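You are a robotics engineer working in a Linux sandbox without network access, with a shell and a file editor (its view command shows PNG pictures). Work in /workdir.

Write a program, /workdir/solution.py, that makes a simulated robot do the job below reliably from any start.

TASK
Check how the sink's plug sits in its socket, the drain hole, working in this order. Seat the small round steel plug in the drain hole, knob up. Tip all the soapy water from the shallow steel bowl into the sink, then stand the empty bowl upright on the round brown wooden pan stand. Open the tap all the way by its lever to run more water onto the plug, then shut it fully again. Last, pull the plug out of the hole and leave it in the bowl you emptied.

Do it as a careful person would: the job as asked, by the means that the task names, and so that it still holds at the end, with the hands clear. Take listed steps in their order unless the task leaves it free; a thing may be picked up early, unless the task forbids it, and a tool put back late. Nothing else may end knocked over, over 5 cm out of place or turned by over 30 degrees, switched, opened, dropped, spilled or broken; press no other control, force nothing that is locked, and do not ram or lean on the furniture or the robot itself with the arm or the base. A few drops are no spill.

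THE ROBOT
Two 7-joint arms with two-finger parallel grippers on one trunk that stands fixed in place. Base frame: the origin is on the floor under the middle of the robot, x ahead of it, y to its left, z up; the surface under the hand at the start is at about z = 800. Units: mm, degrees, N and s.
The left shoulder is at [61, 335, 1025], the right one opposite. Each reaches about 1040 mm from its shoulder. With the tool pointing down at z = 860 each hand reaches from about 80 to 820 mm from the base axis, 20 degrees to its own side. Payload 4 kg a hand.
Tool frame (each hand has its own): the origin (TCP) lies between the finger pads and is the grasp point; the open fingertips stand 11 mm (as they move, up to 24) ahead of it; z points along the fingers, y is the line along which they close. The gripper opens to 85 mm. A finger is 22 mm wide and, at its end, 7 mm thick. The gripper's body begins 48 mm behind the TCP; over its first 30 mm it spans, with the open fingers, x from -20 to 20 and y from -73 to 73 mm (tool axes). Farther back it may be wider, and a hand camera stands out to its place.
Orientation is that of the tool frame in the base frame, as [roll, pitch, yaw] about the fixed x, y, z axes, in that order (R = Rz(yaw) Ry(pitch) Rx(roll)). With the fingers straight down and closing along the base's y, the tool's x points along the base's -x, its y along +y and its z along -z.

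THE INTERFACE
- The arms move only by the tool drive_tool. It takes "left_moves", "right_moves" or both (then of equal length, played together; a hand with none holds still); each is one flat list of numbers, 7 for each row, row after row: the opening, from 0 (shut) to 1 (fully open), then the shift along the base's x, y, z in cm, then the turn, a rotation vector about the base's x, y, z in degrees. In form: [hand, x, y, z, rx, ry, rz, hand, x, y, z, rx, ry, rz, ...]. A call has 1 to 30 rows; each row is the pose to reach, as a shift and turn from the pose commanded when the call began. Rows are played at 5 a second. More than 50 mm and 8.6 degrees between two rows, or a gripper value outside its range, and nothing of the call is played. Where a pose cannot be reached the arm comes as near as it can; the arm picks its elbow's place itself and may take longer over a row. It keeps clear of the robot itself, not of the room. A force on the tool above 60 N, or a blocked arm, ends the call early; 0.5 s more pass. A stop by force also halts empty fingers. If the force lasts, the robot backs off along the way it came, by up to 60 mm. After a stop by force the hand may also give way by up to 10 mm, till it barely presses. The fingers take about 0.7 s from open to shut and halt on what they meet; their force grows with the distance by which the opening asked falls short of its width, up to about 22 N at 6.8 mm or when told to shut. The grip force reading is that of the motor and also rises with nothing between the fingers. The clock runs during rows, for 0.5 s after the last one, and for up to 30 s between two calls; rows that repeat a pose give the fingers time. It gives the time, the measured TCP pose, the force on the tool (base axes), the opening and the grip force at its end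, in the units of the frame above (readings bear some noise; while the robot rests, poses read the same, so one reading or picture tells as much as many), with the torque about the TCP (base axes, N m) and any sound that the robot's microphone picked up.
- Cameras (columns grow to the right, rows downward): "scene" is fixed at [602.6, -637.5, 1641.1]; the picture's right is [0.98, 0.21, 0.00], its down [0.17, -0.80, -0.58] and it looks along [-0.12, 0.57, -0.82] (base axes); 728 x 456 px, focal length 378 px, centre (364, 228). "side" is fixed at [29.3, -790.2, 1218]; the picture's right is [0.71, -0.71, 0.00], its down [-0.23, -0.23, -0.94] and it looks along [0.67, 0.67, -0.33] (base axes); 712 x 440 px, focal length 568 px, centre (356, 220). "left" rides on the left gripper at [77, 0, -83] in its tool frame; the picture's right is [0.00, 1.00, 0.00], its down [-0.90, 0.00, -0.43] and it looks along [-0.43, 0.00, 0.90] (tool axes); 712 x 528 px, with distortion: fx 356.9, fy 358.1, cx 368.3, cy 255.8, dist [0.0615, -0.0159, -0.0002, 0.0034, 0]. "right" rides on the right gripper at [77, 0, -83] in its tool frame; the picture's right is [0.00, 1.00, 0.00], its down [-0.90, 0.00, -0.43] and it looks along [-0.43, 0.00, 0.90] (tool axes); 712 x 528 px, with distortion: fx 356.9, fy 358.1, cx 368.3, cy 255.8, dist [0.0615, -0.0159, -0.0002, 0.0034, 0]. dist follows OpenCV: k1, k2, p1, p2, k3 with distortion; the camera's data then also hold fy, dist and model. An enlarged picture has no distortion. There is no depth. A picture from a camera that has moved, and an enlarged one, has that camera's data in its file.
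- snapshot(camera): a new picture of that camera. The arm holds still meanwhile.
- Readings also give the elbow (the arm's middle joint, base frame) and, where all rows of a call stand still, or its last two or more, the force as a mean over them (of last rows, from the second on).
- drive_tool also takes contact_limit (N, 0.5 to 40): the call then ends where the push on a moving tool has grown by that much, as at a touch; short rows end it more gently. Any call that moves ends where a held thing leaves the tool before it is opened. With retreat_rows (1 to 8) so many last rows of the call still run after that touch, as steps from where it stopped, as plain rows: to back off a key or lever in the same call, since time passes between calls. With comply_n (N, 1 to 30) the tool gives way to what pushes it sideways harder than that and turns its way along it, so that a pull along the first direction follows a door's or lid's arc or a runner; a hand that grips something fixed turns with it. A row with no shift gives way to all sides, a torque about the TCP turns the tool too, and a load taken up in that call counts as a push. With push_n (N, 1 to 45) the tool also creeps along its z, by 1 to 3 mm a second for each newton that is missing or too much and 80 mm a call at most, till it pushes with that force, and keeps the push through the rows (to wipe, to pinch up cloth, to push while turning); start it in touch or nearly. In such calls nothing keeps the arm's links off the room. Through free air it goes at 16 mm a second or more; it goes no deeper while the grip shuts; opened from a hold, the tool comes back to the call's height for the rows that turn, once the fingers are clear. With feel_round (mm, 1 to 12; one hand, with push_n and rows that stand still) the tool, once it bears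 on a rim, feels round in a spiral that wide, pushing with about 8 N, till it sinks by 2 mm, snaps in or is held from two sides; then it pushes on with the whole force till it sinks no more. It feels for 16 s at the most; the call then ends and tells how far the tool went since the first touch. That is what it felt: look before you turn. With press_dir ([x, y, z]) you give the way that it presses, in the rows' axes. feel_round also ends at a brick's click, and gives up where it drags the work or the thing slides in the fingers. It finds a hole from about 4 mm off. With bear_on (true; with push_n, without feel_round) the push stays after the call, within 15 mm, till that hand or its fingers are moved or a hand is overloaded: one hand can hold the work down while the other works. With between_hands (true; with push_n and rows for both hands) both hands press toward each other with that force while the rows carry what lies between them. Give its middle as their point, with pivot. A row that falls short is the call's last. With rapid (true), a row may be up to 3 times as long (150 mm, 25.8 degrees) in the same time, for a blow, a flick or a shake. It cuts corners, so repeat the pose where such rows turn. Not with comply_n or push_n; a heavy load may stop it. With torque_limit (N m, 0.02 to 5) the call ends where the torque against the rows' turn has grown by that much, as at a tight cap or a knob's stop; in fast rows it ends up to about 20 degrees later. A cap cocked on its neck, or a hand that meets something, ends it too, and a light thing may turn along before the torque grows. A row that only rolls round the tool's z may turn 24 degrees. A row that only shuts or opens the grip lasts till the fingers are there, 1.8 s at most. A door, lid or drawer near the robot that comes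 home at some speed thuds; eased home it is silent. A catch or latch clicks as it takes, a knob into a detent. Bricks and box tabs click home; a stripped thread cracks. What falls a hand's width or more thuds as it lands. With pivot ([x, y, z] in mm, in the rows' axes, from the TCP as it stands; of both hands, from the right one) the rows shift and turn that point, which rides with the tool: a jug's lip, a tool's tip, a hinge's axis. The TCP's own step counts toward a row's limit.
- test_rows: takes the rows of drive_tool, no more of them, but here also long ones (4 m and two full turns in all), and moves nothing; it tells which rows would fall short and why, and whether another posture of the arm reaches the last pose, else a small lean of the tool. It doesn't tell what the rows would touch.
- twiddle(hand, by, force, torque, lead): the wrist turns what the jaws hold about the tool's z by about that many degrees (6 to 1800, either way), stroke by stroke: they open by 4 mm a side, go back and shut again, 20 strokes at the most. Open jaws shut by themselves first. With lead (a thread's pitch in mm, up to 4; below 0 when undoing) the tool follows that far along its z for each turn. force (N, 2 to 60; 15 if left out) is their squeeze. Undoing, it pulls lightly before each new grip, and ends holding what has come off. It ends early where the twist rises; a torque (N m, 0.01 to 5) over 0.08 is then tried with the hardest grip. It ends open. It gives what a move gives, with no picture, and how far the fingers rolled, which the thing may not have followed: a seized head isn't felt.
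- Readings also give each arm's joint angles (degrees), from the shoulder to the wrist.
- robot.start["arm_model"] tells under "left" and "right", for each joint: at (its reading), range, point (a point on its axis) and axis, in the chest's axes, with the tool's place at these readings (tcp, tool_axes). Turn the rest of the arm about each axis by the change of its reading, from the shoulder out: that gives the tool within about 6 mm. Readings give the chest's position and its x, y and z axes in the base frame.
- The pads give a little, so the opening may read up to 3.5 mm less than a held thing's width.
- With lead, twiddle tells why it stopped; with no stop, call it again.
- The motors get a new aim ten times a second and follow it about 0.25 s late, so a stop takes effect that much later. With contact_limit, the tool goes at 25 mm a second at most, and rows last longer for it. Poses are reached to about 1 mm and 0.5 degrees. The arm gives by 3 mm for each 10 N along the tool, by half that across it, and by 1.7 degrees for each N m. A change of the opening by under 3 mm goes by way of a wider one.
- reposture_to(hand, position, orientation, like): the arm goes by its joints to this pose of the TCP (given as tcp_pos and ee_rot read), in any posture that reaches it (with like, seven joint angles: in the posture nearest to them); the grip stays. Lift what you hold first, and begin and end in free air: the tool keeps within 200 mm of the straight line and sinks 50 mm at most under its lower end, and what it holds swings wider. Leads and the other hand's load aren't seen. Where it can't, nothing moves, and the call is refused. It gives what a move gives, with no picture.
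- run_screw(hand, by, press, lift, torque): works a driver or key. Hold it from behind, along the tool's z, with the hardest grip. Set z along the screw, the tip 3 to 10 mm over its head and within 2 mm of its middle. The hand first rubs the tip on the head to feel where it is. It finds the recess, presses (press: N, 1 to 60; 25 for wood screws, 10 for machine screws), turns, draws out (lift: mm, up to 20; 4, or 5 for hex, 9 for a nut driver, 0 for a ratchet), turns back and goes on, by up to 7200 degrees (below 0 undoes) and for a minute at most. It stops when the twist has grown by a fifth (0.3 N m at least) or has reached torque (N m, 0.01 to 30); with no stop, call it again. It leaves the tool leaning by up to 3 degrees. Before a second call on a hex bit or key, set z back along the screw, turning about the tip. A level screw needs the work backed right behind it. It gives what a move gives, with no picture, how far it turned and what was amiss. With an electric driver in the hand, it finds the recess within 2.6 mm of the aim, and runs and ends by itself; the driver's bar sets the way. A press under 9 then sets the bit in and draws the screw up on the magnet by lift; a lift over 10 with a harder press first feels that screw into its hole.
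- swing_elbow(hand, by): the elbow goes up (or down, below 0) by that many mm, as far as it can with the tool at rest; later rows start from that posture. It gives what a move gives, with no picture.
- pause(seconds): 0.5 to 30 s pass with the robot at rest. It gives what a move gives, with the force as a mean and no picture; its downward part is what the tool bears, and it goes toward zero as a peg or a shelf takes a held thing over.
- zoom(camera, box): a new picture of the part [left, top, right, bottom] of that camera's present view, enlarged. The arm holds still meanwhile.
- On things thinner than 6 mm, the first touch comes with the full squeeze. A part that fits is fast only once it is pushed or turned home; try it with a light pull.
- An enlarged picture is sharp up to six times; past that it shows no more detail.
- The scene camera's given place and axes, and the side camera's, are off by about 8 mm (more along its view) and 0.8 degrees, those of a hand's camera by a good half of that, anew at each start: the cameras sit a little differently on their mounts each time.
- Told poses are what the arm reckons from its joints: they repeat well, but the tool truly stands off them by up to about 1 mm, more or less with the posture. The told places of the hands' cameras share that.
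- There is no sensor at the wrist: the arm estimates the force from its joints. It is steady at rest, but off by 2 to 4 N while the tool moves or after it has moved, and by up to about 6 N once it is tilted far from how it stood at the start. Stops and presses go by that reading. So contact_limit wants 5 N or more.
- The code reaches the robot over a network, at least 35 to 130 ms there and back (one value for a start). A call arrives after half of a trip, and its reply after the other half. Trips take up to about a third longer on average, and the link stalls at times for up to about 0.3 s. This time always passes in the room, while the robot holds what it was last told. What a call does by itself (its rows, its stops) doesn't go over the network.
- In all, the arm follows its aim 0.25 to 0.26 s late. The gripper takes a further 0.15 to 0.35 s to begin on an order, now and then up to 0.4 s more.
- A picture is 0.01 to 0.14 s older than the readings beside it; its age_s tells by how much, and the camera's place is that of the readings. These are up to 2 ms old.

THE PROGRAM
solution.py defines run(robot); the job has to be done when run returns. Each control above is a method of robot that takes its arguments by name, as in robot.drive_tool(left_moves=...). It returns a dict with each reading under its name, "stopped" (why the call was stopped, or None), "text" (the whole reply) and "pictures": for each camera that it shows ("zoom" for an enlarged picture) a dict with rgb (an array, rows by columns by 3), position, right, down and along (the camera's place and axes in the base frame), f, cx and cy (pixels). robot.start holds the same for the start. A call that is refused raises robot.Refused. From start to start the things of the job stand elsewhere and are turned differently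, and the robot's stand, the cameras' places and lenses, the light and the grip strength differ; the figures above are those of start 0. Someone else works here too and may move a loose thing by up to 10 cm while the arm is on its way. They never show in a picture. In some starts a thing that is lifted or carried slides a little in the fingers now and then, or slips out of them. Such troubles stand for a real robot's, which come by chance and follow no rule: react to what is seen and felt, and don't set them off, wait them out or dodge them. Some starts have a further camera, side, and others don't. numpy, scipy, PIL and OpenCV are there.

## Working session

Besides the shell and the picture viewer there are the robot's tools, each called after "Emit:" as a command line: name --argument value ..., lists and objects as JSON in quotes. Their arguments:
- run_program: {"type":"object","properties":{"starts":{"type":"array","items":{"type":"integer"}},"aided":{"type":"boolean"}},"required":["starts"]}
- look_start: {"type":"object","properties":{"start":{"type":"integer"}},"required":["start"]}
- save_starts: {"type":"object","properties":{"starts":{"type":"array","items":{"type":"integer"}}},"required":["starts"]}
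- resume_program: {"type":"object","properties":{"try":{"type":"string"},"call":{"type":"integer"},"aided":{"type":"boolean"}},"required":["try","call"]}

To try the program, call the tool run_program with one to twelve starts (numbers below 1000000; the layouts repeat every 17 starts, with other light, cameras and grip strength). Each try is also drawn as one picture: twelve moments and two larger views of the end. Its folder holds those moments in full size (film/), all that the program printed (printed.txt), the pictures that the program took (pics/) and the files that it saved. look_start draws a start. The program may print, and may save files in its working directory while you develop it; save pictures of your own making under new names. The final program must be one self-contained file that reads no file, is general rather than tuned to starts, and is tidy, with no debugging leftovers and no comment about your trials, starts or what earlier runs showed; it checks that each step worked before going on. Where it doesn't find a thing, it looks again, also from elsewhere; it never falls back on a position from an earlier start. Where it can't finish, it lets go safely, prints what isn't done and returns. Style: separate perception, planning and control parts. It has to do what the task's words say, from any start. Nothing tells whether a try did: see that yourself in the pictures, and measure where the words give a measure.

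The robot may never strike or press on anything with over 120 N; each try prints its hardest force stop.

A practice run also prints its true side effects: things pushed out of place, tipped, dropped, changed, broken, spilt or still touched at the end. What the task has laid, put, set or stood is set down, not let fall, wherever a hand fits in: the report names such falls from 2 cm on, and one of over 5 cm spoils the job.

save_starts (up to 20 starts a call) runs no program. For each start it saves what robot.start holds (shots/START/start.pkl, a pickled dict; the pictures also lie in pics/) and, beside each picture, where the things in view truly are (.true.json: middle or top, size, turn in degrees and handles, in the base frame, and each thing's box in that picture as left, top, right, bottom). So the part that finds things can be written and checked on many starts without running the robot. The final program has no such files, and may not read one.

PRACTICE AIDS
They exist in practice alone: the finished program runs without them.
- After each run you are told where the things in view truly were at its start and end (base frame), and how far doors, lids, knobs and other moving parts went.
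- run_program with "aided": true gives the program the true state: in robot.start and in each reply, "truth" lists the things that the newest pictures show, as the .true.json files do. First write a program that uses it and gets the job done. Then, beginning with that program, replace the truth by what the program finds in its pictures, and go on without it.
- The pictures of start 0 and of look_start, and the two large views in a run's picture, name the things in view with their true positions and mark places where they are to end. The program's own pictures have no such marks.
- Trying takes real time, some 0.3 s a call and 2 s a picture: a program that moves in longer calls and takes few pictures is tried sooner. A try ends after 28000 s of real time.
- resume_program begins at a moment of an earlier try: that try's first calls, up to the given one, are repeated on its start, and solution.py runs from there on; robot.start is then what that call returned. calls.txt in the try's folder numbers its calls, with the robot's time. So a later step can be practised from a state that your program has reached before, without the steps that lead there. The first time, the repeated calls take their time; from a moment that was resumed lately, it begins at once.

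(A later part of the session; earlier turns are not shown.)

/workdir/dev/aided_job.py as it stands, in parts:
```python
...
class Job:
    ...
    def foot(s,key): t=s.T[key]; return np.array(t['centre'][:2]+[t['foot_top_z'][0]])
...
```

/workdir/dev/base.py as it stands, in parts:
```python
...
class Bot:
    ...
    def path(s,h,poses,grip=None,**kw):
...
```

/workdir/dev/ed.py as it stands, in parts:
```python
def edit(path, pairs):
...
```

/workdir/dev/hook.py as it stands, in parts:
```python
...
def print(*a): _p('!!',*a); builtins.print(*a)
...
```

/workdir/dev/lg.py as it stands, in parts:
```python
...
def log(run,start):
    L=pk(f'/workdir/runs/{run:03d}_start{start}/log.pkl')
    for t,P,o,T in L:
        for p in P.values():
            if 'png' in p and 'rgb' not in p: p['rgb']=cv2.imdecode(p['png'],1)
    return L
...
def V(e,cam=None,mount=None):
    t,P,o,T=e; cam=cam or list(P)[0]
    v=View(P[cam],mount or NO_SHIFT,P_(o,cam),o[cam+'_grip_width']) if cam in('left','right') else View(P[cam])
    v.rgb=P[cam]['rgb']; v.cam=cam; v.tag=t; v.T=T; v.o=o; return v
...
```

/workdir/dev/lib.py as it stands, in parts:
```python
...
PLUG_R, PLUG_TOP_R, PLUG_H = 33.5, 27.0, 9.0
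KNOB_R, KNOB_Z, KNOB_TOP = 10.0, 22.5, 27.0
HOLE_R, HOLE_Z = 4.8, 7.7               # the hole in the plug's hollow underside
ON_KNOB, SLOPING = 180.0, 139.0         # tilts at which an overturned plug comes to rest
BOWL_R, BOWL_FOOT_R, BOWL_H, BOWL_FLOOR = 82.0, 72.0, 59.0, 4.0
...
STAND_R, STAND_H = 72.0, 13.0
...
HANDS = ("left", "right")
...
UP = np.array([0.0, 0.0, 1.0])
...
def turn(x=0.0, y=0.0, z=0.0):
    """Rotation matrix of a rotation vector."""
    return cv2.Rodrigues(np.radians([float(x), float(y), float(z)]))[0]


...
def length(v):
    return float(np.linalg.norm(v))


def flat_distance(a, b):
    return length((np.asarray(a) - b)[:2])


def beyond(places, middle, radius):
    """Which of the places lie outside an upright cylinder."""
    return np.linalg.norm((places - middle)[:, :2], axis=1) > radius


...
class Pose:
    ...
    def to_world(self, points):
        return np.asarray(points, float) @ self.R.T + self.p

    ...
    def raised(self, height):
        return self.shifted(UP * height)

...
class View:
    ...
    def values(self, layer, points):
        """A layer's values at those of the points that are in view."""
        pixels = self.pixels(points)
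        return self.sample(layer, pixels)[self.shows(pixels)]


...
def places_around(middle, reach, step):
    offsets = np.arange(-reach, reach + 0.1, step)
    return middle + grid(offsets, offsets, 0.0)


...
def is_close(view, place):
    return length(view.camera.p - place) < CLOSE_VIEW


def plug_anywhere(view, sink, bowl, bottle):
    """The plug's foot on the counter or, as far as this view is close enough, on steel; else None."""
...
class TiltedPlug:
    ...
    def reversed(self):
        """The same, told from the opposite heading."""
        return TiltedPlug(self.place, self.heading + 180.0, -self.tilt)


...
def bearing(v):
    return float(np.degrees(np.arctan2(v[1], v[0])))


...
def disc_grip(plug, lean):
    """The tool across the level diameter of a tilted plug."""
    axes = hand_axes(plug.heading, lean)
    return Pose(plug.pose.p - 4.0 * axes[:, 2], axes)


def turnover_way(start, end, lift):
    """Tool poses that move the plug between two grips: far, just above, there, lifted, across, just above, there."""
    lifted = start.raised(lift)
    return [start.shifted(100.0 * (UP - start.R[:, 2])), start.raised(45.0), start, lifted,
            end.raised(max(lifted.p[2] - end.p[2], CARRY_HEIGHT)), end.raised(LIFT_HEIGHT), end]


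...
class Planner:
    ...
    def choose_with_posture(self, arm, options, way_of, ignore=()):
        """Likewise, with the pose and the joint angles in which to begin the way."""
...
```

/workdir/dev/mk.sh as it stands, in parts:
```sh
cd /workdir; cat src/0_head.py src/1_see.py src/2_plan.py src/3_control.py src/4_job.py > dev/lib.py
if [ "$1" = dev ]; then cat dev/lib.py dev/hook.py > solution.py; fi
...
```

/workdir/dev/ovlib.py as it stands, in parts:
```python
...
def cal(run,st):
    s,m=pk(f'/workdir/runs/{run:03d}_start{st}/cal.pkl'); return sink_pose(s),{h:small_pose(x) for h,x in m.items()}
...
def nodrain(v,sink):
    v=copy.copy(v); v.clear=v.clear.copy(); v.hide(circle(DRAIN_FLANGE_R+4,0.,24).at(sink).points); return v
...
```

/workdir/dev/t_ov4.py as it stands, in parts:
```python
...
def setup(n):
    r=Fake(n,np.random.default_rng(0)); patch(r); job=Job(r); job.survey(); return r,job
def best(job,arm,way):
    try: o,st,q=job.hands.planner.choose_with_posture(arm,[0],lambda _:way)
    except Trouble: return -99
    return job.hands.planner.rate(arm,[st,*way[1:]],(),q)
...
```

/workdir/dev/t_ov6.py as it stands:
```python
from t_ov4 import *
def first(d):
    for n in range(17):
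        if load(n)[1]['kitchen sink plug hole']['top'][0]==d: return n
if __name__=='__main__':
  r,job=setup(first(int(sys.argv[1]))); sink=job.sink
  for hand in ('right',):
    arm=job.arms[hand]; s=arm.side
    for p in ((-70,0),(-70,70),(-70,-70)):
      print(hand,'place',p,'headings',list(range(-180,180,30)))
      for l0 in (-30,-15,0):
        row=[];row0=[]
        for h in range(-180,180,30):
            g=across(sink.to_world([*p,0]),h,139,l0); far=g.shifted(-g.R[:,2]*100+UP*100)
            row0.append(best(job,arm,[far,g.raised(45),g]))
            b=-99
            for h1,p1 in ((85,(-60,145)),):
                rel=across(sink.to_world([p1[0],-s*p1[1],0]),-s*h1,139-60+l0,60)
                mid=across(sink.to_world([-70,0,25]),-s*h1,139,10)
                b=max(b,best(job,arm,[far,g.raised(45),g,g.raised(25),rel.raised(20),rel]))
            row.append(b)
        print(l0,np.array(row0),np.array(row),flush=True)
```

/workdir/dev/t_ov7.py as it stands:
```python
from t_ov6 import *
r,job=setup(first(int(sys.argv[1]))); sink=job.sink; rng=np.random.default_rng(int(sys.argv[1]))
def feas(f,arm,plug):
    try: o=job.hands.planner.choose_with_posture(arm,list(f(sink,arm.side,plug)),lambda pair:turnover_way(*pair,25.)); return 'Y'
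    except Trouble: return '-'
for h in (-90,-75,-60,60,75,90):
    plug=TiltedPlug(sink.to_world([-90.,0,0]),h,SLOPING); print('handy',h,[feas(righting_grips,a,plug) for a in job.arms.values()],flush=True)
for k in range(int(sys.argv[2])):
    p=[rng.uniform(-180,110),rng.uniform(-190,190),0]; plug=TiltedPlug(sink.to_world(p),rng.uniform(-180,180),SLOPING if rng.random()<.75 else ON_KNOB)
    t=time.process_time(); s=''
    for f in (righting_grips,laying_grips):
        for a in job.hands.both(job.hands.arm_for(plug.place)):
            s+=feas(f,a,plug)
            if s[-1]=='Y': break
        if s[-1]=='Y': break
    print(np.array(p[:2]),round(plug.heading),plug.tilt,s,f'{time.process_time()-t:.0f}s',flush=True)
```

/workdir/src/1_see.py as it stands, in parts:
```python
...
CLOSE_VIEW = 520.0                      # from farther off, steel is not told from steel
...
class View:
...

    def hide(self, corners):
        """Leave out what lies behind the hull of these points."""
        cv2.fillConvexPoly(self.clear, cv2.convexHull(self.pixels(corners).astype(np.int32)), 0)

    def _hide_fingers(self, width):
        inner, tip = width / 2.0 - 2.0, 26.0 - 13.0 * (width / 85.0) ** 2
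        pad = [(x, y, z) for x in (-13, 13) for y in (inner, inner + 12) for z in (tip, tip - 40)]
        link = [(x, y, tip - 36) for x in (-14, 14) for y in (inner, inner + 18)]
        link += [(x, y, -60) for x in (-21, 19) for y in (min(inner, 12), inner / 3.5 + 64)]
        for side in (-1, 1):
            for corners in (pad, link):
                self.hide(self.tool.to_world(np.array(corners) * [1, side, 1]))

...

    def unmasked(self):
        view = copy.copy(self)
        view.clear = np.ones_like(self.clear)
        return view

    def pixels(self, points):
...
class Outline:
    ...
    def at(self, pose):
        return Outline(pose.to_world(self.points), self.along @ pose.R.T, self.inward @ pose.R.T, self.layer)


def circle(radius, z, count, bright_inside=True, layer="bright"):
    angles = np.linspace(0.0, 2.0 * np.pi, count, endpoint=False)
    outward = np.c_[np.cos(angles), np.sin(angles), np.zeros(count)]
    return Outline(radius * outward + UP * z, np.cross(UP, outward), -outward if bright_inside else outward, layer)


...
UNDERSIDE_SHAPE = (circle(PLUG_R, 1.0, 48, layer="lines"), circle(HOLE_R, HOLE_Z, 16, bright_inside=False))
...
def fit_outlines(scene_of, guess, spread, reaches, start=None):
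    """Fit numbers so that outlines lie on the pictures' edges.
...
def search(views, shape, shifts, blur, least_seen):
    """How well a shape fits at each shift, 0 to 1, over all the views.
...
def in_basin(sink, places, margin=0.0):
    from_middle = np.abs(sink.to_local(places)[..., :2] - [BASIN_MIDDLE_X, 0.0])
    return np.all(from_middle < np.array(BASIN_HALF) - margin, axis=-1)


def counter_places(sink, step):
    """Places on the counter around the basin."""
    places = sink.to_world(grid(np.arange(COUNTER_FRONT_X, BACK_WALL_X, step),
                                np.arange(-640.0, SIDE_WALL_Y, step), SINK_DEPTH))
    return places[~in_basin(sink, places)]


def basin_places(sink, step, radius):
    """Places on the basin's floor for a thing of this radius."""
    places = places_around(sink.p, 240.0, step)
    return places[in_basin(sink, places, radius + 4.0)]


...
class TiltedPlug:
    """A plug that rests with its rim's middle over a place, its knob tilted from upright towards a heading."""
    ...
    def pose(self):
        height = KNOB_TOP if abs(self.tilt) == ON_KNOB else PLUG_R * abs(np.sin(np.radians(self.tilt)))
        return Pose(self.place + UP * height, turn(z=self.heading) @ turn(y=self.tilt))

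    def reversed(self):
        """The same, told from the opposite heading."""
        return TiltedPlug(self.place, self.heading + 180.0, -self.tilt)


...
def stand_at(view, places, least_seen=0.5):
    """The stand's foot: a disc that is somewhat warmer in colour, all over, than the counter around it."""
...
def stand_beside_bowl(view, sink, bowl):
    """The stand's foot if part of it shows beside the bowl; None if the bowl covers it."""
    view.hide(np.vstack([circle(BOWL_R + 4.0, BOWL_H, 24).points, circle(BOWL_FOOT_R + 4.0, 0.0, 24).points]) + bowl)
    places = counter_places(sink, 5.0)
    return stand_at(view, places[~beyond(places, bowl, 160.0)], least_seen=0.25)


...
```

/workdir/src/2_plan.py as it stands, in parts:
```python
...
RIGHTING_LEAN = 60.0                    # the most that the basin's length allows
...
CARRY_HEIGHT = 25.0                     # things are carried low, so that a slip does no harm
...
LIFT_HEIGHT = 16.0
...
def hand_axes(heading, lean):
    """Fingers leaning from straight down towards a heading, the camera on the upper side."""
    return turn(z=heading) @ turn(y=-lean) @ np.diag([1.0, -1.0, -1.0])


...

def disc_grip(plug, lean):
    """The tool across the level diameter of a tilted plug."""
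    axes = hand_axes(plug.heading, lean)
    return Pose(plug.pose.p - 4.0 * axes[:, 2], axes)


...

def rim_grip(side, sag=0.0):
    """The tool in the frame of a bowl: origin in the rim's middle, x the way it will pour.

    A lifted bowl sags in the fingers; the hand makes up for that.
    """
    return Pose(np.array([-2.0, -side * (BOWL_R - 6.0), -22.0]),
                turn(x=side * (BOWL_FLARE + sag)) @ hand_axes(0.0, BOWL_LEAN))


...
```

```bash
cd /workdir
python - <<'E'
import sys; sys.path.insert(0,'dev')
from ed import edit
edit('1_see.py',[('''    def hide(self, corners):
        """Leave out what lies behind the hull of these points."""
        cv2.fillConvexPoly(self.clear, cv2.convexHull(self.pixels(corners).astype(np.int32)), 0)
''','''    def _hide(self, corners):
        cv2.fillConvexPoly(self.clear, cv2.convexHull(self.pixels(corners).astype(np.int32)), 0)
'''),('self.hide(self.tool','self._hide(self.tool'),
('''    def unmasked(self):''','''    def without(self, corners):
        """This view, leaving out what lies behind the hull of these points."""
        view = copy.copy(self)
        view.clear = self.clear.copy()
        view._hide(corners)
        return view

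    def unmasked(self):'''),
('''    view.hide(np.vstack([circle(BOWL_R + 4.0, BOWL_H, 24).points, circle(BOWL_FOOT_R + 4.0, 0.0, 24).points]) + bowl)
    places = counter_places(sink, 5.0)
    return stand_at(view, places''','''    covered = np.vstack([circle(BOWL_R + 4.0, BOWL_H, 24).points, circle(BOWL_FOOT_R + 4.0, 0.0, 24).points]) + bowl
    places = counter_places(sink, 5.0)
    return stand_at(view.without(covered), places'''),
])
E
sh dev/mk.sh; cd dev; sed -i 's/^    v=copy.copy(v); v.clear=v.clear.copy(); v.hide(\(.*\)); return v/    return v.without(\1)/' ovlib.py
cat > ovlib2.py <<'E'
from ovlib import *
def truth_of(T,sink):
    t=T.get('plug')
    if not t or t['tilt']<100: return None
    c=np.array(t['centre'],float); d=np.array(t['handles'][0])-c
    if t['tilt']>170: return TiltedPlug(np.r_[c[:2],sink.p[2]],0.,ON_KNOB)
    return TiltedPlug(np.r_[c[:2]-8.8*d[:2]/length(d[:2]),sink.p[2]],bearing(d),SLOPING)
def groups():
    out=[]
    for run,st in ((45,0),(45,3),(19,6),(19,12))+tuple(eval(open('/workdir/dev/ovruns.txt').read())):
        L=log(run,st); sink,M=cal(run,st); last=None
        for k,e in enumerate(L):
            cam=list(e[1])[0]; t=truth_of(e[3],sink)
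            if cam not in HANDS or t is None or (run!=19 and e[0] not in('drain_views','views_over')): continue
            v=V(e,cam,M[cam]); v.name=f'{run}/{st}/{k}'
            if length(v.camera.p-t.place)>CLOSE_VIEW: continue
            if last is None or length(last.place-t.place)>3 or abs(last.heading-t.heading)>10: out.append((sink,t,[]))
            last=t; out[-1][2].append(v)
    return out
def shape_of(plug): return [o.at(plug.pose) for o in UNDERSIDE_SHAPE]
def holes(views,places,n=5):
    f=search(views,[circle(HOLE_R,17.5,16,bright_inside=False)],places,3.0,0.75); out=[]
    for _ in range(n):
        p=places[np.argmax(f)]; out.append((f.max(),p)); f=np.where(beyond(places,p,15.),f,-1)
    return out
def fit_at(views,hole,h,tilt):
    def plug_of(n): return TiltedPlug(np.r_[n[:2],hole[2]],n[2],tilt)
    g=hole-turn(z=h)[:,0]*HOLE_Z*np.sin(np.radians(tilt))
    n,sup=fit_outlines(lambda n:[(v,o) for v in views for o in shape_of(plug_of(n))],[*g[:2],h],[3,3,20],(4.,2.5,1.5))
    p=plug_of(n); on,seen=np.sum(sup,axis=0)
    z=np.zeros((1,3)); S=shape_of(p)
    return p,on/max(seen,40),search(views,S[:1],z,1.2,.6)[0],search(views,S[1:],z,1.5,.6)[0]
E
echo '[]' > ovruns.txt
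cat > t_ov8.py <<'E'
from ovlib2 import *
import time
for sink,t,vs in groups():
    print('TRUE',t.place-sink.p,round(t.heading),t.tilt)
    vs=[nodrain(v,sink) for v in vs]
    for v in vs:
        H=holes([v],basin_places(sink,2.5,20.))
        rank=[k for k,(f,p) in enumerate(H) if flat_distance(p,t.place)<12]
        s=f'  {v.name} d{length(v.camera.p-t.place):.0f} holes {np.round([100*f for f,p in H])} rank {rank}'
        if rank:
            t0=time.time(); R=[fit_at([v],H[rank[0]][1],h,tl) for h,tl in [(0.,ON_KNOB)]+[(h,SLOPING) for h in np.arange(0.,360,45)]]
            R.sort(key=lambda r:-(r[1]+r[2]+r[3]/2))
            s+=' '+' | '.join(f'{(p.heading-t.heading+180)%360-180:.0f}/{p.tilt:.0f} {a:.2f} {b:.2f} {c:.2f}' for p,a,b,c in R[:4])+f' {time.time()-t0:.1f}s'
        print(s,flush=True)
E
python t_ov8.py
```

```text
TRUE [-25.9 130.5   0. ] 0 139.0
  45/0/9 d365 holes [74. 68. 67. 66. 62.] rank [0] -1/139 0.70 0.62 0.50 | 162/139 0.69 0.48 0.62 | 103/139 0.62 0.46 0.66 | -26/139 0.64 0.44 0.64 0.3s
  45/0/10 d296 holes [66. 63. 62. 58. 57.] rank []
  45/0/11 d318 holes [87. 78. 73. 70. 66.] rank [0] 6/139 0.73 0.70 0.75 | -90/139 0.75 0.69 0.71 | -23/139 0.69 0.71 0.76 | 25/139 0.77 0.63 0.74 0.4s
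  45/0/12 d318 holes [84. 78. 73. 68. 68.] rank [0] -3/139 0.78 0.62 0.58 | 31/139 0.66 0.65 0.63 | 4/180 0.53 0.68 0.68 | -87/139 0.53 0.46 0.74 0.4s
TRUE [-126.2  -80.3    0. ] -22 139.0
  45/0/13 d360 holes [84. 79. 68. 65. 57.] rank [0] 6/139 0.84 0.45 0.82 | -7/139 0.77 0.47 0.79 | -158/139 0.66 0.37 0.78 | 165/139 0.55 0.32 0.77 0.3s
  45/0/14 d293 holes [77. 73. 65. 60. 59.] rank [1] 9/139 0.86 0.64 0.61 | -8/139 0.69 0.66 0.49 | -136/139 0.52 0.53 0.54 | -171/139 0.59 0.57 0.18 0.4s
TRUE [-35.3  99.    0. ] -72 139.0
  45/3/8 d365 holes [89. 65. 63. 56. 54.] rank [0] -1/139 0.88 0.51 0.85 | 8/139 0.84 0.46 0.85 | -169/139 0.69 0.39 0.84 | 166/139 0.64 0.45 0.80 0.4s
  45/3/9 d303 holes [85. 70. 63. 59. 58.] rank [0] 5/139 0.91 0.57 0.84 | -3/139 0.84 0.62 0.85 | 62/180 0.67 0.52 0.84 | -154/139 0.66 0.48 0.83 0.4s
  45/3/10 d324 holes [72. 69. 68. 68. 61.] rank [1] 11/139 0.72 0.75 0.61 | -6/139 0.62 0.70 0.55 | 66/180 0.69 0.63 0.47 | 60/139 0.59 0.53 0.52 0.3s
  45/3/11 d324 holes [79. 79. 69. 63. 57.] rank [0] 10/139 0.86 0.43 0.59 | -9/139 0.81 0.31 0.82 | 86/180 0.45 0.28 0.75 | 133/139 0.55 0.40 0.17 0.3s
TRUE [-89.2  -0.    0. ] 79 139.0
  45/3/12 d367 holes [81. 68. 66. 64. 59.] rank [0] -14/139 0.81 0.63 0.60 | 1/139 0.75 0.63 0.63 | -67/180 0.73 0.53 0.75 | 42/139 0.69 0.50 0.63 0.4s
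  45/3/13 d308 holes [87. 71. 68. 67. 61.] rank [0] 8/139 0.78 0.50 0.82 | -11/139 0.72 0.52 0.82 | -75/180 0.69 0.47 0.82 | 154/139 0.72 0.40 0.81 0.4s
TRUE [-91.2  74.4   0. ] 135 139.0
  45/3/14 d360 holes [87. 65. 64. 60. 60.] rank [0] -10/139 0.84 0.68 0.73 | -6/139 0.78 0.70 0.75 | 23/139 0.73 0.68 0.73 | -90/139 0.67 0.53 0.77 0.4s
  45/3/15 d303 holes [84. 68. 63. 61. 56.] rank [0] -6/139 0.89 0.69 0.72 | -15/139 0.72 0.61 0.54 | 165/139 0.73 0.45 0.73 | 19/139 0.61 0.55 0.70 0.3s
TRUE [-89.7   0.4   0. ] 68 139.0
  45/3/16 d361 holes [87. 79. 65. 59. 57.] rank [0] -4/139 0.89 0.52 0.79 | 4/139 0.84 0.46 0.78 | -163/139 0.64 0.43 0.83 | 161/139 0.64 0.40 0.82 0.3s
  45/3/17 d303 holes [86. 75. 70. 63. 60.] rank [0] -9/139 0.77 0.57 0.81 | 13/139 0.75 0.56 0.82 | -159/139 0.72 0.45 0.80 | -77/180 0.72 0.42 0.83 0.4s
TRUE [-59.8  31.4   0. ] -18 139.0
  45/3/18 d359 holes [76. 58. 58. 57. 52.] rank []
  45/3/19 d304 holes [64. 62. 61. 57. 53.] rank []
  45/3/20 d324 holes [82. 74. 70. 66. 64.] rank [0] -20/139 0.86 0.75 0.75 | 6/139 0.82 0.76 0.77 | 18/180 0.89 0.69 0.71 | -60/139 0.74 0.64 0.44 0.4s
  45/3/21 d325 holes [80. 79. 74. 69. 58.] rank [1] 22/139 0.76 0.70 0.46 | 18/180 0.65 0.59 0.47 | 149/139 0.71 0.37 0.72 | -117/139 0.71 0.42 0.60 0.4s
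TRUE [-88.9  -0.1   0. ] 81 139.0
  45/3/22 d366 holes [85. 74. 71. 66. 64.] rank [0] -1/139 0.81 0.56 0.70 | -19/139 0.81 0.60 0.56 | -69/180 0.69 0.49 0.78 | 37/139 0.66 0.50 0.71 0.4s
  45/3/23 d308 holes [84. 72. 61. 58. 56.] rank [0] -0/139 0.80 0.52 0.77 | -18/139 0.70 0.52 0.82 | -73/180 0.64 0.45 0.82 | 147/139 0.70 0.36 0.79 0.4s
TRUE [-94.2 -71.2   0. ] -112 139.0
  45/3/24 d365 holes [86. 66. 63. 58. 55.] rank [0] -14/139 0.95 0.64 0.81 | 8/139 0.80 0.61 0.81 | -163/139 0.78 0.48 0.70 | 159/139 0.72 0.45 0.74 0.4s
  45/3/25 d308 holes [86. 62. 62. 60. 56.] rank [0] 7/139 0.86 0.59 0.83 | -15/139 0.70 0.53 0.84 | 119/180 0.66 0.44 0.85 | -129/139 0.69 0.44 0.77 0.4s
TRUE [-40.7  70.5   0. ] 162 139.0
  19/6/37 d364 holes [91. 66. 61. 59. 58.] rank [0] 4/139 0.95 0.43 0.88 | -8/139 0.78 0.34 0.88 | 158/139 0.60 0.43 0.79 | -167/139 0.59 0.28 0.82 0.4s
  19/6/40 d356 holes [88. 55. 50. 47. 45.] rank [0] 10/139 0.95 0.57 0.84 | -10/139 0.93 0.59 0.83 | -154/139 0.78 0.60 0.84 | -132/139 0.77 0.48 0.84 0.3s
  19/6/41 d418 holes [89. 82. 61. 55. 53.] rank [0] 3/139 0.97 0.48 0.87 | -4/139 0.80 0.41 0.87 | 170/139 0.69 0.45 0.83 | 54/139 0.56 0.40 0.76 0.4s
  19/6/42 d412 holes [70. 64. 61. 60. 55.] rank []
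  19/6/43 d459 holes [89. 66. 60. 55. 52.] rank [0] 3/139 0.88 0.31 0.87 | -10/139 0.59 0.34 0.82 | -51/139 0.55 0.30 0.55 | -125/139 0.53 0.30 0.54 0.3s
  19/6/44 d463 holes [85. 66. 63. 59. 58.] rank [0] 11/139 0.86 0.55 0.82 | -0/139 0.78 0.50 0.81 | -93/139 0.66 0.44 0.82 | -158/180 0.62 0.43 0.79 0.4s
TRUE [-89.2 157.1   0. ] 0 180.0
  19/12/9 d344 holes [88. 68. 64. 63. 62.] rank [0] 10/180 0.72 0.69 0.81 | -141/139 0.72 0.65 0.77 | 92/139 0.70 0.63 0.77 | 125/139 0.66 0.58 0.74 0.4s
  19/12/12 d367 holes [73. 67. 66. 56. 52.] rank []
  19/12/13 d398 holes [84. 64. 61. 59. 56.] rank [0] -17/180 0.92 0.66 0.71 | 5/139 0.81 0.61 0.59 | 51/139 0.75 0.61 0.68 | 82/139 0.75 0.63 0.62 0.4s
  19/12/14 d404 holes [92. 72. 69. 67. 64.] rank [0] 16/180 0.89 0.69 0.87 | -142/139 0.86 0.70 0.86 | 135/139 0.84 0.66 0.86 | 91/139 0.72 0.62 0.86 0.4s
  19/12/15 d487 holes [70. 70. 67. 65. 65.] rank [0] -12/180 0.78 0.66 0.47 | 82/139 0.73 0.47 0.76 | 49/139 0.72 0.47 0.75 | 133/139 0.66 0.42 0.68 0.4s
  19/12/16 d511 holes [80. 79. 65. 62. 59.] rank [1] -7/180 0.77 0.68 0.56 | 73/139 0.67 0.42 0.51 | 44/139 0.62 0.43 0.57 | 5/139 0.61 0.40 0.65 0.4s
```

```bash
cd /workdir/dev && cat > t_ov9.py <<'E'
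from ovlib2 import *
import time,os
ATT=[(0.,ON_KNOB)]+[(h,SLOPING) for h in np.arange(0.,360,40)]
def detect(views,places):
    R=[]
    for f,p in holes(views,places,3):
        if f<0.6: continue
        R+=[(f,*fit_at(views,p,h,t)) for h,t in ATT]
    if not R: return None
    return max(R,key=lambda r:r[0]/2+r[2]+r[3]+r[4]/2)
def fmt(r): return 'none' if r is None else f'S{r[0]/2+r[2]+r[3]+r[4]/2:.2f} = h{r[0]:.2f} sup{r[2]:.2f} rim{r[3]:.2f} hole{r[4]:.2f} tilt{r[1].tilt:.0f}'
if sys.argv[1]=='pos':
  for sink,t,vs in groups():
    for v in vs:
        r=detect([nodrain(v,sink)],basin_places(sink,2.5,20.)); up=plug_anywhere(v,sink,None,None)
        print(v.name,fmt(r),f'err {flat_distance(r[1].place,t.place):.0f} {(r[1].heading-t.heading+180)%360-180:.0f}','UP' if up is not None else '',None if up is None else round(flat_distance(up,t.place)),flush=True)
    r=detect([nodrain(v,sink) for v in vs],places_around(t.place,15,2.5)); print('   JOINT',fmt(r),f'err {flat_distance(r[1].place,t.place):.0f} {(r[1].heading-t.heading+180)%360-180:.0f}')
else:
  for d in sorted(glob.glob('/workdir/runs/02[34]_start*')+glob.glob('/workdir/runs/04[02]_start*'))[::2]:
    run,st=int(d.split('/')[-1][:3]),int(d.split('start')[1])
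    if not os.path.exists(d+'/cal.pkl'): continue
    L=log(run,st); sink,M=cal(run,st)
    for k,e in enumerate(L):
        cam=list(e[1])[0]
        if cam not in HANDS or e[0] in('start','survey'): continue
        v=V(e,cam,M[cam])
        if not is_close(v,sink.p): continue
        r=detect([nodrain(v,sink)],basin_places(sink,2.5,20.))
        t=e[3].get('plug')
        print(f'{run}/{st}/{k}',e[0],fmt(r),None if r is None else (r[1].place-sink.p)[:2],None if not t or r is None else round(flat_distance(r[1].place,np.array(t['centre']))),flush=True)
E
(python t_ov9.py pos > /tmp/a.txt & timeout 500 python t_ov9.py neg > /tmp/b.txt; wait); cat /tmp/a.txt; wc -l /tmp/b.txt; sort -t S -k2 -r /tmp/b.txt | head -25
```

```text
45/0/9 S2.07 = h0.74 sup0.78 rim0.72 hole0.40 tilt139 err 4 18  None
45/0/10 S1.25 = h0.62 sup0.48 rim0.23 hole0.46 tilt139 err 167 -121  None
45/0/11 S2.24 = h0.87 sup0.73 rim0.70 hole0.75 tilt139 err 1 6  None
45/0/12 S2.11 = h0.84 sup0.78 rim0.62 hole0.58 tilt139 err 0 -3  None
   JOINT S1.99 = h0.61 sup0.80 rim0.65 hole0.48 tilt139 err 1 -4
45/0/13 S2.12 = h0.84 sup0.84 rim0.45 hole0.82 tilt139 err 1 6  None
45/0/14 S2.17 = h0.73 sup0.86 rim0.64 hole0.61 tilt139 err 1 9  None
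   JOINT S2.07 = h0.73 sup0.82 rim0.52 hole0.73 tilt139 err 1 6
45/3/8 S2.31 = h0.89 sup0.97 rim0.48 hole0.85 tilt139 err 2 0  None
45/3/9 S2.35 = h0.85 sup0.89 rim0.61 hole0.85 tilt139 err 1 -1  None
45/3/10 S2.15 = h0.69 sup0.84 rim0.78 hole0.37 tilt139 err 0 -6  None
45/3/11 S1.96 = h0.79 sup0.75 rim0.44 hole0.75 tilt139 err 2 14  None
   JOINT S2.07 = h0.78 sup0.81 rim0.57 hole0.61 tilt139 err 1 2
45/3/12 S2.23 = h0.81 sup0.88 rim0.66 hole0.59 tilt139 err 3 -12 UP 7
45/3/13 S2.17 = h0.87 sup0.78 rim0.55 hole0.82 tilt139 err 2 17  None
   JOINT S2.18 = h0.83 sup0.83 rim0.57 hole0.73 tilt139 err 2 -7
45/3/14 S2.31 = h0.87 sup0.81 rim0.69 hole0.75 tilt139 err 2 5 UP 6
45/3/15 S2.38 = h0.84 sup0.91 rim0.69 hole0.73 tilt139 err 2 -6  None
   JOINT S2.33 = h0.84 sup0.85 rim0.70 hole0.73 tilt139 err 3 -7
45/3/16 S2.27 = h0.87 sup0.91 rim0.52 hole0.80 tilt139 err 1 -4  None
45/3/17 S2.28 = h0.86 sup0.86 rim0.62 hole0.74 tilt139 err 1 2  None
   JOINT S2.23 = h0.86 sup0.86 rim0.53 hole0.81 tilt139 err 1 -5
45/3/18 S1.37 = h0.76 sup0.58 rim0.07 hole0.68 tilt180 err 31 17  None
45/3/19 S1.35 = h0.62 sup0.57 rim0.22 hole0.50 tilt139 err 27 -136  None
45/3/20 S2.46 = h0.82 sup0.93 rim0.74 hole0.76 tilt139 err 2 -17  None
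45/3/21 S2.09 = h0.79 sup0.76 rim0.70 hole0.46 tilt139 err 2 22  None
71 /tmp/b.txt
24/74/24 drain_views S2.07 = h0.69 sup0.78 rim0.79 hole0.32 tilt180 [-84.3 -22.4] None
23/60/24 drain_views S1.91 = h0.63 sup0.75 rim0.63 hole0.42 tilt139 [ 51.3 -53.9] 11
24/74/25 take_plug S1.86 = h0.79 sup0.58 rim0.58 hole0.61 tilt139 [-81.6 -25.4] None
42/12/28 take_plug S1.54 = h0.65 sup0.54 rim0.43 hole0.49 tilt139 [ 29.9 -97.2] 5
23/60/25 take_plug S1.48 = h0.66 sup0.62 rim0.48 hole0.10 tilt139 [ 66.1 -64.2] 7
23/62/21 drain_views S1.27 = h0.63 sup0.62 rim0.10 hole0.45 tilt139 [ 121.7 -203.4] 237
42/12/27 drain_views S1.23 = h0.70 sup0.44 rim0.18 hole0.53 tilt139 [ 50.5 -75.7] 27
40/93/25 drain_views S1.22 = h0.69 sup0.50 rim0.10 hole0.55 tilt139 [-11.9  85.3] 23
42/8/20 take_bowl S1.21 = h0.67 sup0.56 rim0.07 hole0.48 tilt139 [-109.4 -190.5] 220
42/8/18 views_over S1.20 = h0.76 sup0.53 rim-0.04 hole0.65 tilt139 [ -41.6 -182.9] 188
23/70/26 take_plug S1.20 = h0.64 sup0.55 rim0.07 hole0.51 tilt139 [65.1 32.6] 26
23/64/7 seat_plug S1.17 = h0.61 sup0.57 rim0.00 hole0.57 tilt139 [-102.9 -125.7] 162
24/78/9 seat_plug S1.15 = h0.60 sup0.38 rim0.32 hole0.30 tilt139 [108.4 180.2] None
23/70/25 drain_views S1.14 = h0.67 sup0.47 rim0.07 hole0.54 tilt139 [57.8 24.6] 26
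23/68/9 seat_plug S1.06 = h0.60 sup0.45 rim0.05 hole0.51 tilt139 [  84.9 -201. ] 217
40/93/26 take_plug S0.97 = h0.70 sup0.28 rim0.01 hole0.67 tilt139 [ 12.2 -75.7] 147
24/80/6 take_plug S0.95 = h0.63 sup0.42 rim-0.06 hole0.54 tilt139 [111.6 172.1] None
24/82/7 seat_plug S0.90 = h0.60 sup0.25 rim0.06 hole0.57 tilt139 [ -78.6 -126.4] None
24/72/7 seat_plug S0.88 = h0.61 sup0.28 rim0.02 hole0.56 tilt139 [-131.6   -9.3] None
24/74/7 seat_plug S0.87 = h0.60 sup0.28 rim-0.00 hole0.60 tilt139 [-128.9   -4.5] None
40/128/7 seat_plug S0.85 = h0.65 sup0.23 rim-0.01 hole0.63 tilt139 [-34.  -62.7] 71
40/93/22 take_plug S0.84 = h0.65 sup0.28 rim-0.02 hole0.53 tilt139 [  -1.9 -144.7] 147
40/128/21 take_plug S0.81 = h0.64 sup0.33 rim-0.06 hole0.46 tilt139 [-126.2  -53.4] 137
24/78/23 take_plug S0.79 = h0.62 sup0.20 rim-0.01 hole0.57 tilt139 [   1.6 -148. ] None
42/12/24 take_plug S0.75 = h0.63 sup0.17 rim0.00 hole0.51 tilt139 [   6.1 -151.6] 151Traceback (most recent call last):
  File "/workdir/dev/t_ov9.py", line 17, in <module>
    r=detect([nodrain(v,sink) for v in vs],places_around(t.place,15,2.5)); print('   JOINT',fmt(r),f'err {flat_distance(r[1].place,t.place):.0f} {(r[1].heading-t.heading+180)%360-180:.0f}')
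                                                                                                                        ~^^^
TypeError: 'NoneType' object is not subscriptable
```

```bash
cd /workdir/dev && cat > t_ov10.py <<'E'
from t_ov6 import *
r,job=setup(first(int(sys.argv[1]))); sink=job.sink
cases=[([-27,3],-110,180),([82,-153],-2,139),([29,166],-74,139),([-175,1],8,139),([107,-12],-169,139),([34,-35],-28,180),([-177,37],173,180),([49,-99],157,180),([-146,-129],-65,139),([31,-122],-59,139),([-157,-87],-78,139),([-148,-47],-89,139)]
if sys.argv[2]=='pick':
  for p,h,t in cases:
    plug=TiltedPlug(sink.to_world([*p,0]),h,float(t)); s=''
    for arm in job.arms.values():
        s+=f' {arm.hand}:'
        for P in ((plug,plug.reversed()) if t==139 else [TiltedPlug(plug.place,k,180.) for k in (-arm.side*60,-arm.side*30,0)]):
            s+=' '+''.join('Y' if best(job,arm,turnover_way(disc_grip(P,l),disc_grip(P,l),25.)[:4])>-99 else '-' for l in (-35,-20,0,18,36,48))
    print(p,h,t,s,flush=True)
else:
  arm=job.arms['right']
  for place in ((-90,0),(-90,-60),(-120,-30),(-70,-110)):
    print(place,'headings -180..150')
    for l in (-30,-15,0,18,36,48):
        print(l,''.join('Y' if best(job,arm,turnover_way(*[disc_grip(TiltedPlug(sink.to_world([*place,0]),h,139.),l)]*2,25.)[:4])>-99 else '-' for h in range(-180,180,15)),flush=True)
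    def feas(f,arm,plug):
        try: o=job.hands.planner.choose_with_posture(arm,list(f(sink,arm.side,plug)),lambda pair:turnover_way(*pair,25.)); return 'Y'
        except Trouble: return '-'
    for a in job.arms.values(): print('righting',a.hand,''.join(feas(righting_grips,a,TiltedPlug(sink.to_world([*place,0]),h,139.)) for h in range(-180,180,15)),flush=True)
E
(python t_ov10.py 723 pick > /tmp/a.txt &  python t_ov10.py 723 end > /tmp/b.txt; wait); cat /tmp/a.txt /tmp/b.txt
```

```text
[-27, 3] -110 180  left: ----YY ---YY- ---YY- right: ----YY ----Y- ---YY-
[82, -153] -2 139  left: ------ ------ right: ------ ------
[29, 166] -74 139  left: ------ ------ right: ------ ------
[-175, 1] 8 139  left: ------ ------ right: ------ ------
[107, -12] -169 139  left: ------ ------ right: Y----- -----Y
[34, -35] -28 180  left: ----YY ----YY ----YY right: ----Y- ----YY ----YY
[-177, 37] 173 180  left: ------ ------ ------ right: ------ ------ ------
[49, -99] 157 180  left: -----Y -----Y ------ right: ---Y-- ---YY- ---YYY
[-146, -129] -65 139  left: ------ ------ right: ------ ------
[31, -122] -59 139  left: -----Y Y----- right: ------ ------
[-157, -87] -78 139  left: ------ ------ right: ------ ------
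[-148, -47] -89 139  left: ------ ------ right: ------ ------
(-90, 0) headings -180..150
-30 ----YYYYY-----------Y---
-15 ---YYYYYY----------YYY--
0 YYYYYYYYY-------YYYYYYYY
18 -------YYYYYYYYYYYYYYY--
36 --------Y-------YYYYY---
48 ------------------------
righting left ----Y----------YYYY-----
righting right ------YYYY----------Y---
(-90, -60) headings -180..150
-30 ----Y---Y----------YY---
-15 ---YYYYYYYY-------YYYY--
0 YYYYYYYYYYYYYYYYYYYYYYYY
18 ------YYYYYYYYYYYYYYYY--
36 -------YY-------YY-YY---
48 ------------------------
righting left ----------------YYY-----
righting right ------YYYY---------YY---
(-120, -30) headings -180..150
-30 -----YYYYY---------Y----
-15 -----YYYYYY------YYY----
0 ----YYYYYYYYYYYYYYYYY---
18 ------YYYY-----YYYYYYYY-
36 -----------------YYYY---
48 ------------------------
righting left ----------------YYY-----
righting right ------YYYYY-------YY----
(-70, -110) headings -180..150
-30 -------------------YYY--
-15 YYY-------Y-------YYYYYY
0 YYYYYYYYYYYYYYYYYYYYYYYY
18 ------YYYYYYYYYYYYYYYY--
36 -------YYY--------------
48 --------Y---------------
righting left ------------------Y---Y-
righting right --Y----------------YYYY-
```

```bash
cd /workdir && python - <<'E'
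import sys; sys.path.insert(0,'dev')
from ed import edit
edit('1_see.py',[('''        height = KNOB_TOP if abs(self.tilt) == ON_KNOB else PLUG_R * abs(np.sin(np.radians(self.tilt)))
        return Pose(self.place + UP * height, turn(z=self.heading) @ turn(y=self.tilt))

    def reversed(self):
        """The same, told from the opposite heading."""
        return TiltedPlug(self.place, self.heading + 180.0, -self.tilt)
''','''        return Pose(self.place + UP * KNOB_TOP, turn(z=self.heading) @ turn(y=self.tilt))
''')])
edit('2_plan.py',[(('def disc_grip(plug, lean):','def rim_grip(side'),'''def disc_grip(place, heading, lean):
    """The tool across the rim of a tilted plug that rests on a place."""
    return Pose(place + UP * KNOB_TOP, hand_axes(heading, lean))


def turnover_way(sink, side, start, end):
    """Tool poses that move the plug from one grip to another: far, just above, there, lifted, across, above, there."""
    if in_basin(sink, start.p):
        far, lifted = Pose(sink.to_world([-90.0, side * 110.0, 210.0]), start.R), start.raised(CARRY_HEIGHT)
    else:
        far, lifted = start.raised(200.0), start.raised(BOWL_H + STAND_H + CARRY_HEIGHT)
    across = Pose(np.r_[end.p[:2], lifted.p[2]], end.R)
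    return [far, start.raised(45.0), start, lifted, across, end.raised(LIFT_HEIGHT), end]


def righting_grips(sink, side, plug):
    """Pairs of grips that bring a sloping plug so near to upright that it tips on to its foot.

    The hand takes it from its high side, camera down, and lets go lying along the basin, camera up.
    """
    if plug.tilt == SLOPING:
        for lean, x, heading in product((-30.0, -20.0), (-50.0, 20.0), (85.0, 95.0)):
            yield (disc_grip(plug.place, plug.heading, lean),
                   disc_grip(sink.to_world([x, -side * 145.0, 0.0]), -side * heading, RIGHTING_LEAN))


def laying_grips(sink, side, plug):
    """Pairs of grips that lay an overturned plug in free room, sloping, its high side towards either arm."""
    place = sink.to_world([-90.0, side * 50.0, 0.0])
    for skew, lean, sign in product((0.0, 25.0, -25.0), (0.0, 18.0, 36.0, -15.0, -30.0, 48.0), (1.0, -1.0)):
        facing = 90.0 - 90.0 * sign     # the hand faces the plug's high side, or its low side
        heading = plug.heading + facing + skew if plug.tilt == SLOPING else -side * (60.0 + 1.5 * skew)
        end_lean = np.clip(10.0, *sorted(lean + sign * (plug.tilt - tilt) for tilt in (125.0, 148.0)))
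        for high_side in (side * 70.0, -side * 75.0):
            yield disc_grip(plug.place, heading, lean), disc_grip(place, high_side + facing + skew, end_lean)


''')])
E
sh dev/mk.sh; cd dev; sed -i 's/lambda pair:turnover_way(\*pair,25.)/lambda pair:turnover_way(sink,arm.side,*pair)/; s/for h in (-90,-75,-60,60,75,90):/for h in (-90,-75,-55,60,75,90):/; s/sink.to_world(\[-90.,0,0\])/sink.to_world([-90.,-50,0])/' t_ov7.py
(python t_ov7.py 573 25 > /tmp/a.txt &  python t_ov7.py 723 25 > /tmp/b.txt; wait); paste /tmp/a.txt /tmp/b.txt
```

```text
handy -90 ['Y', 'Y']	handy -90 ['-', 'Y']
handy -75 ['Y', 'Y']	handy -75 ['-', 'Y']
handy -55 ['-', 'Y']	handy -55 ['-', 'Y']
handy 60 ['Y', '-']	handy 60 ['Y', '-']
handy 75 ['Y', 'Y']	handy 75 ['Y', 'Y']
handy 90 ['Y', 'Y']	handy 90 ['Y', 'Y']
[-133.  174.] 114 139.0 --Y 7s	[-104.  -17.] -112 180.0 --Y 2s
[-153. -142.] -128 180.0 --Y 8s	[-57.  88.] 111 139.0 --Y 3s
[-57.  15.] -123 139.0 Y 1s	[107. -12.] -169 139.0 --Y 4s
[-140.  -32.] -29 180.0 --Y 5s	[ -28. -149.] -169 180.0 --Y 3s
[ 11. 145.] -148 139.0 Y 1s	[ 34. -35.] -28 180.0 --Y 2s
[-143.  -21.] 41 139.0 -Y 3s	[-100.   68.] 161 139.0 --Y 4s
[ -47. -171.] -58 139.0 --Y 5s	[ -66. -176.] -10 180.0 --Y 6s
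[-22. 168.] -13 180.0 --Y 7s	[-177.   37.] 173 180.0 ---- 18s
[-53.  51.] -118 180.0 --Y 3s	[ 49. -99.] 157 180.0 --Y 2s
[-112. -117.] -100 139.0 --Y 4s	[  54. -128.] -5 180.0 --Y 3s
[-15. -84.] -61 180.0 --Y 2s	[-146. -129.] -65 139.0 --Y 7s
[-27.   3.] -110 180.0 --Y 3s	[ -59. -143.] 62 139.0 --Y 3s
[-59.  73.] 111 139.0 -Y 2s	[ -2. -71.] -19 139.0 --Y 3s
[-99. -34.] -116 139.0 Y 1s	[42. 66.] 20 180.0 --Y 2s
[-107.  170.] -36 180.0 --Y 4s	[-148.   58.] -33 139.0 --Y 6s
[  82. -153.] -2 139.0 --Y 9s	[ 47. 135.] -179 139.0 Y 1s
[-73. 119.] -20 180.0 --Y 3s	[-135.  -69.] -164 180.0 --Y 4s
[39. 38.] 12 139.0 --Y 4s	[  31. -122.] -59 139.0 --Y 3s
[27. 66.] 93 139.0 Y 1s	[-17. 101.] -127 139.0 Y 1s
[47.  9.] 177 139.0 --Y 6s	[-157.  -87.] -78 139.0 ---- 16s
[28. 21.] 113 139.0 --Y 4s	[  7. -35.] 10 139.0 --Y 2s
[ 58. 119.] 170 180.0 --Y 3s	[ -65. -123.] -153 139.0 --Y 4s
[ 29. 166.] -74 139.0 --Y 10s	[-148.  -47.] -89 139.0 --Y 7s
[-175.    1.] 8 139.0 --Y 8s	[  1. 144.] -169 180.0 --Y 2s
[-36. -24.] 70 139.0 -Y 2s	[99. 71.] -5 180.0 --Y 5s
```

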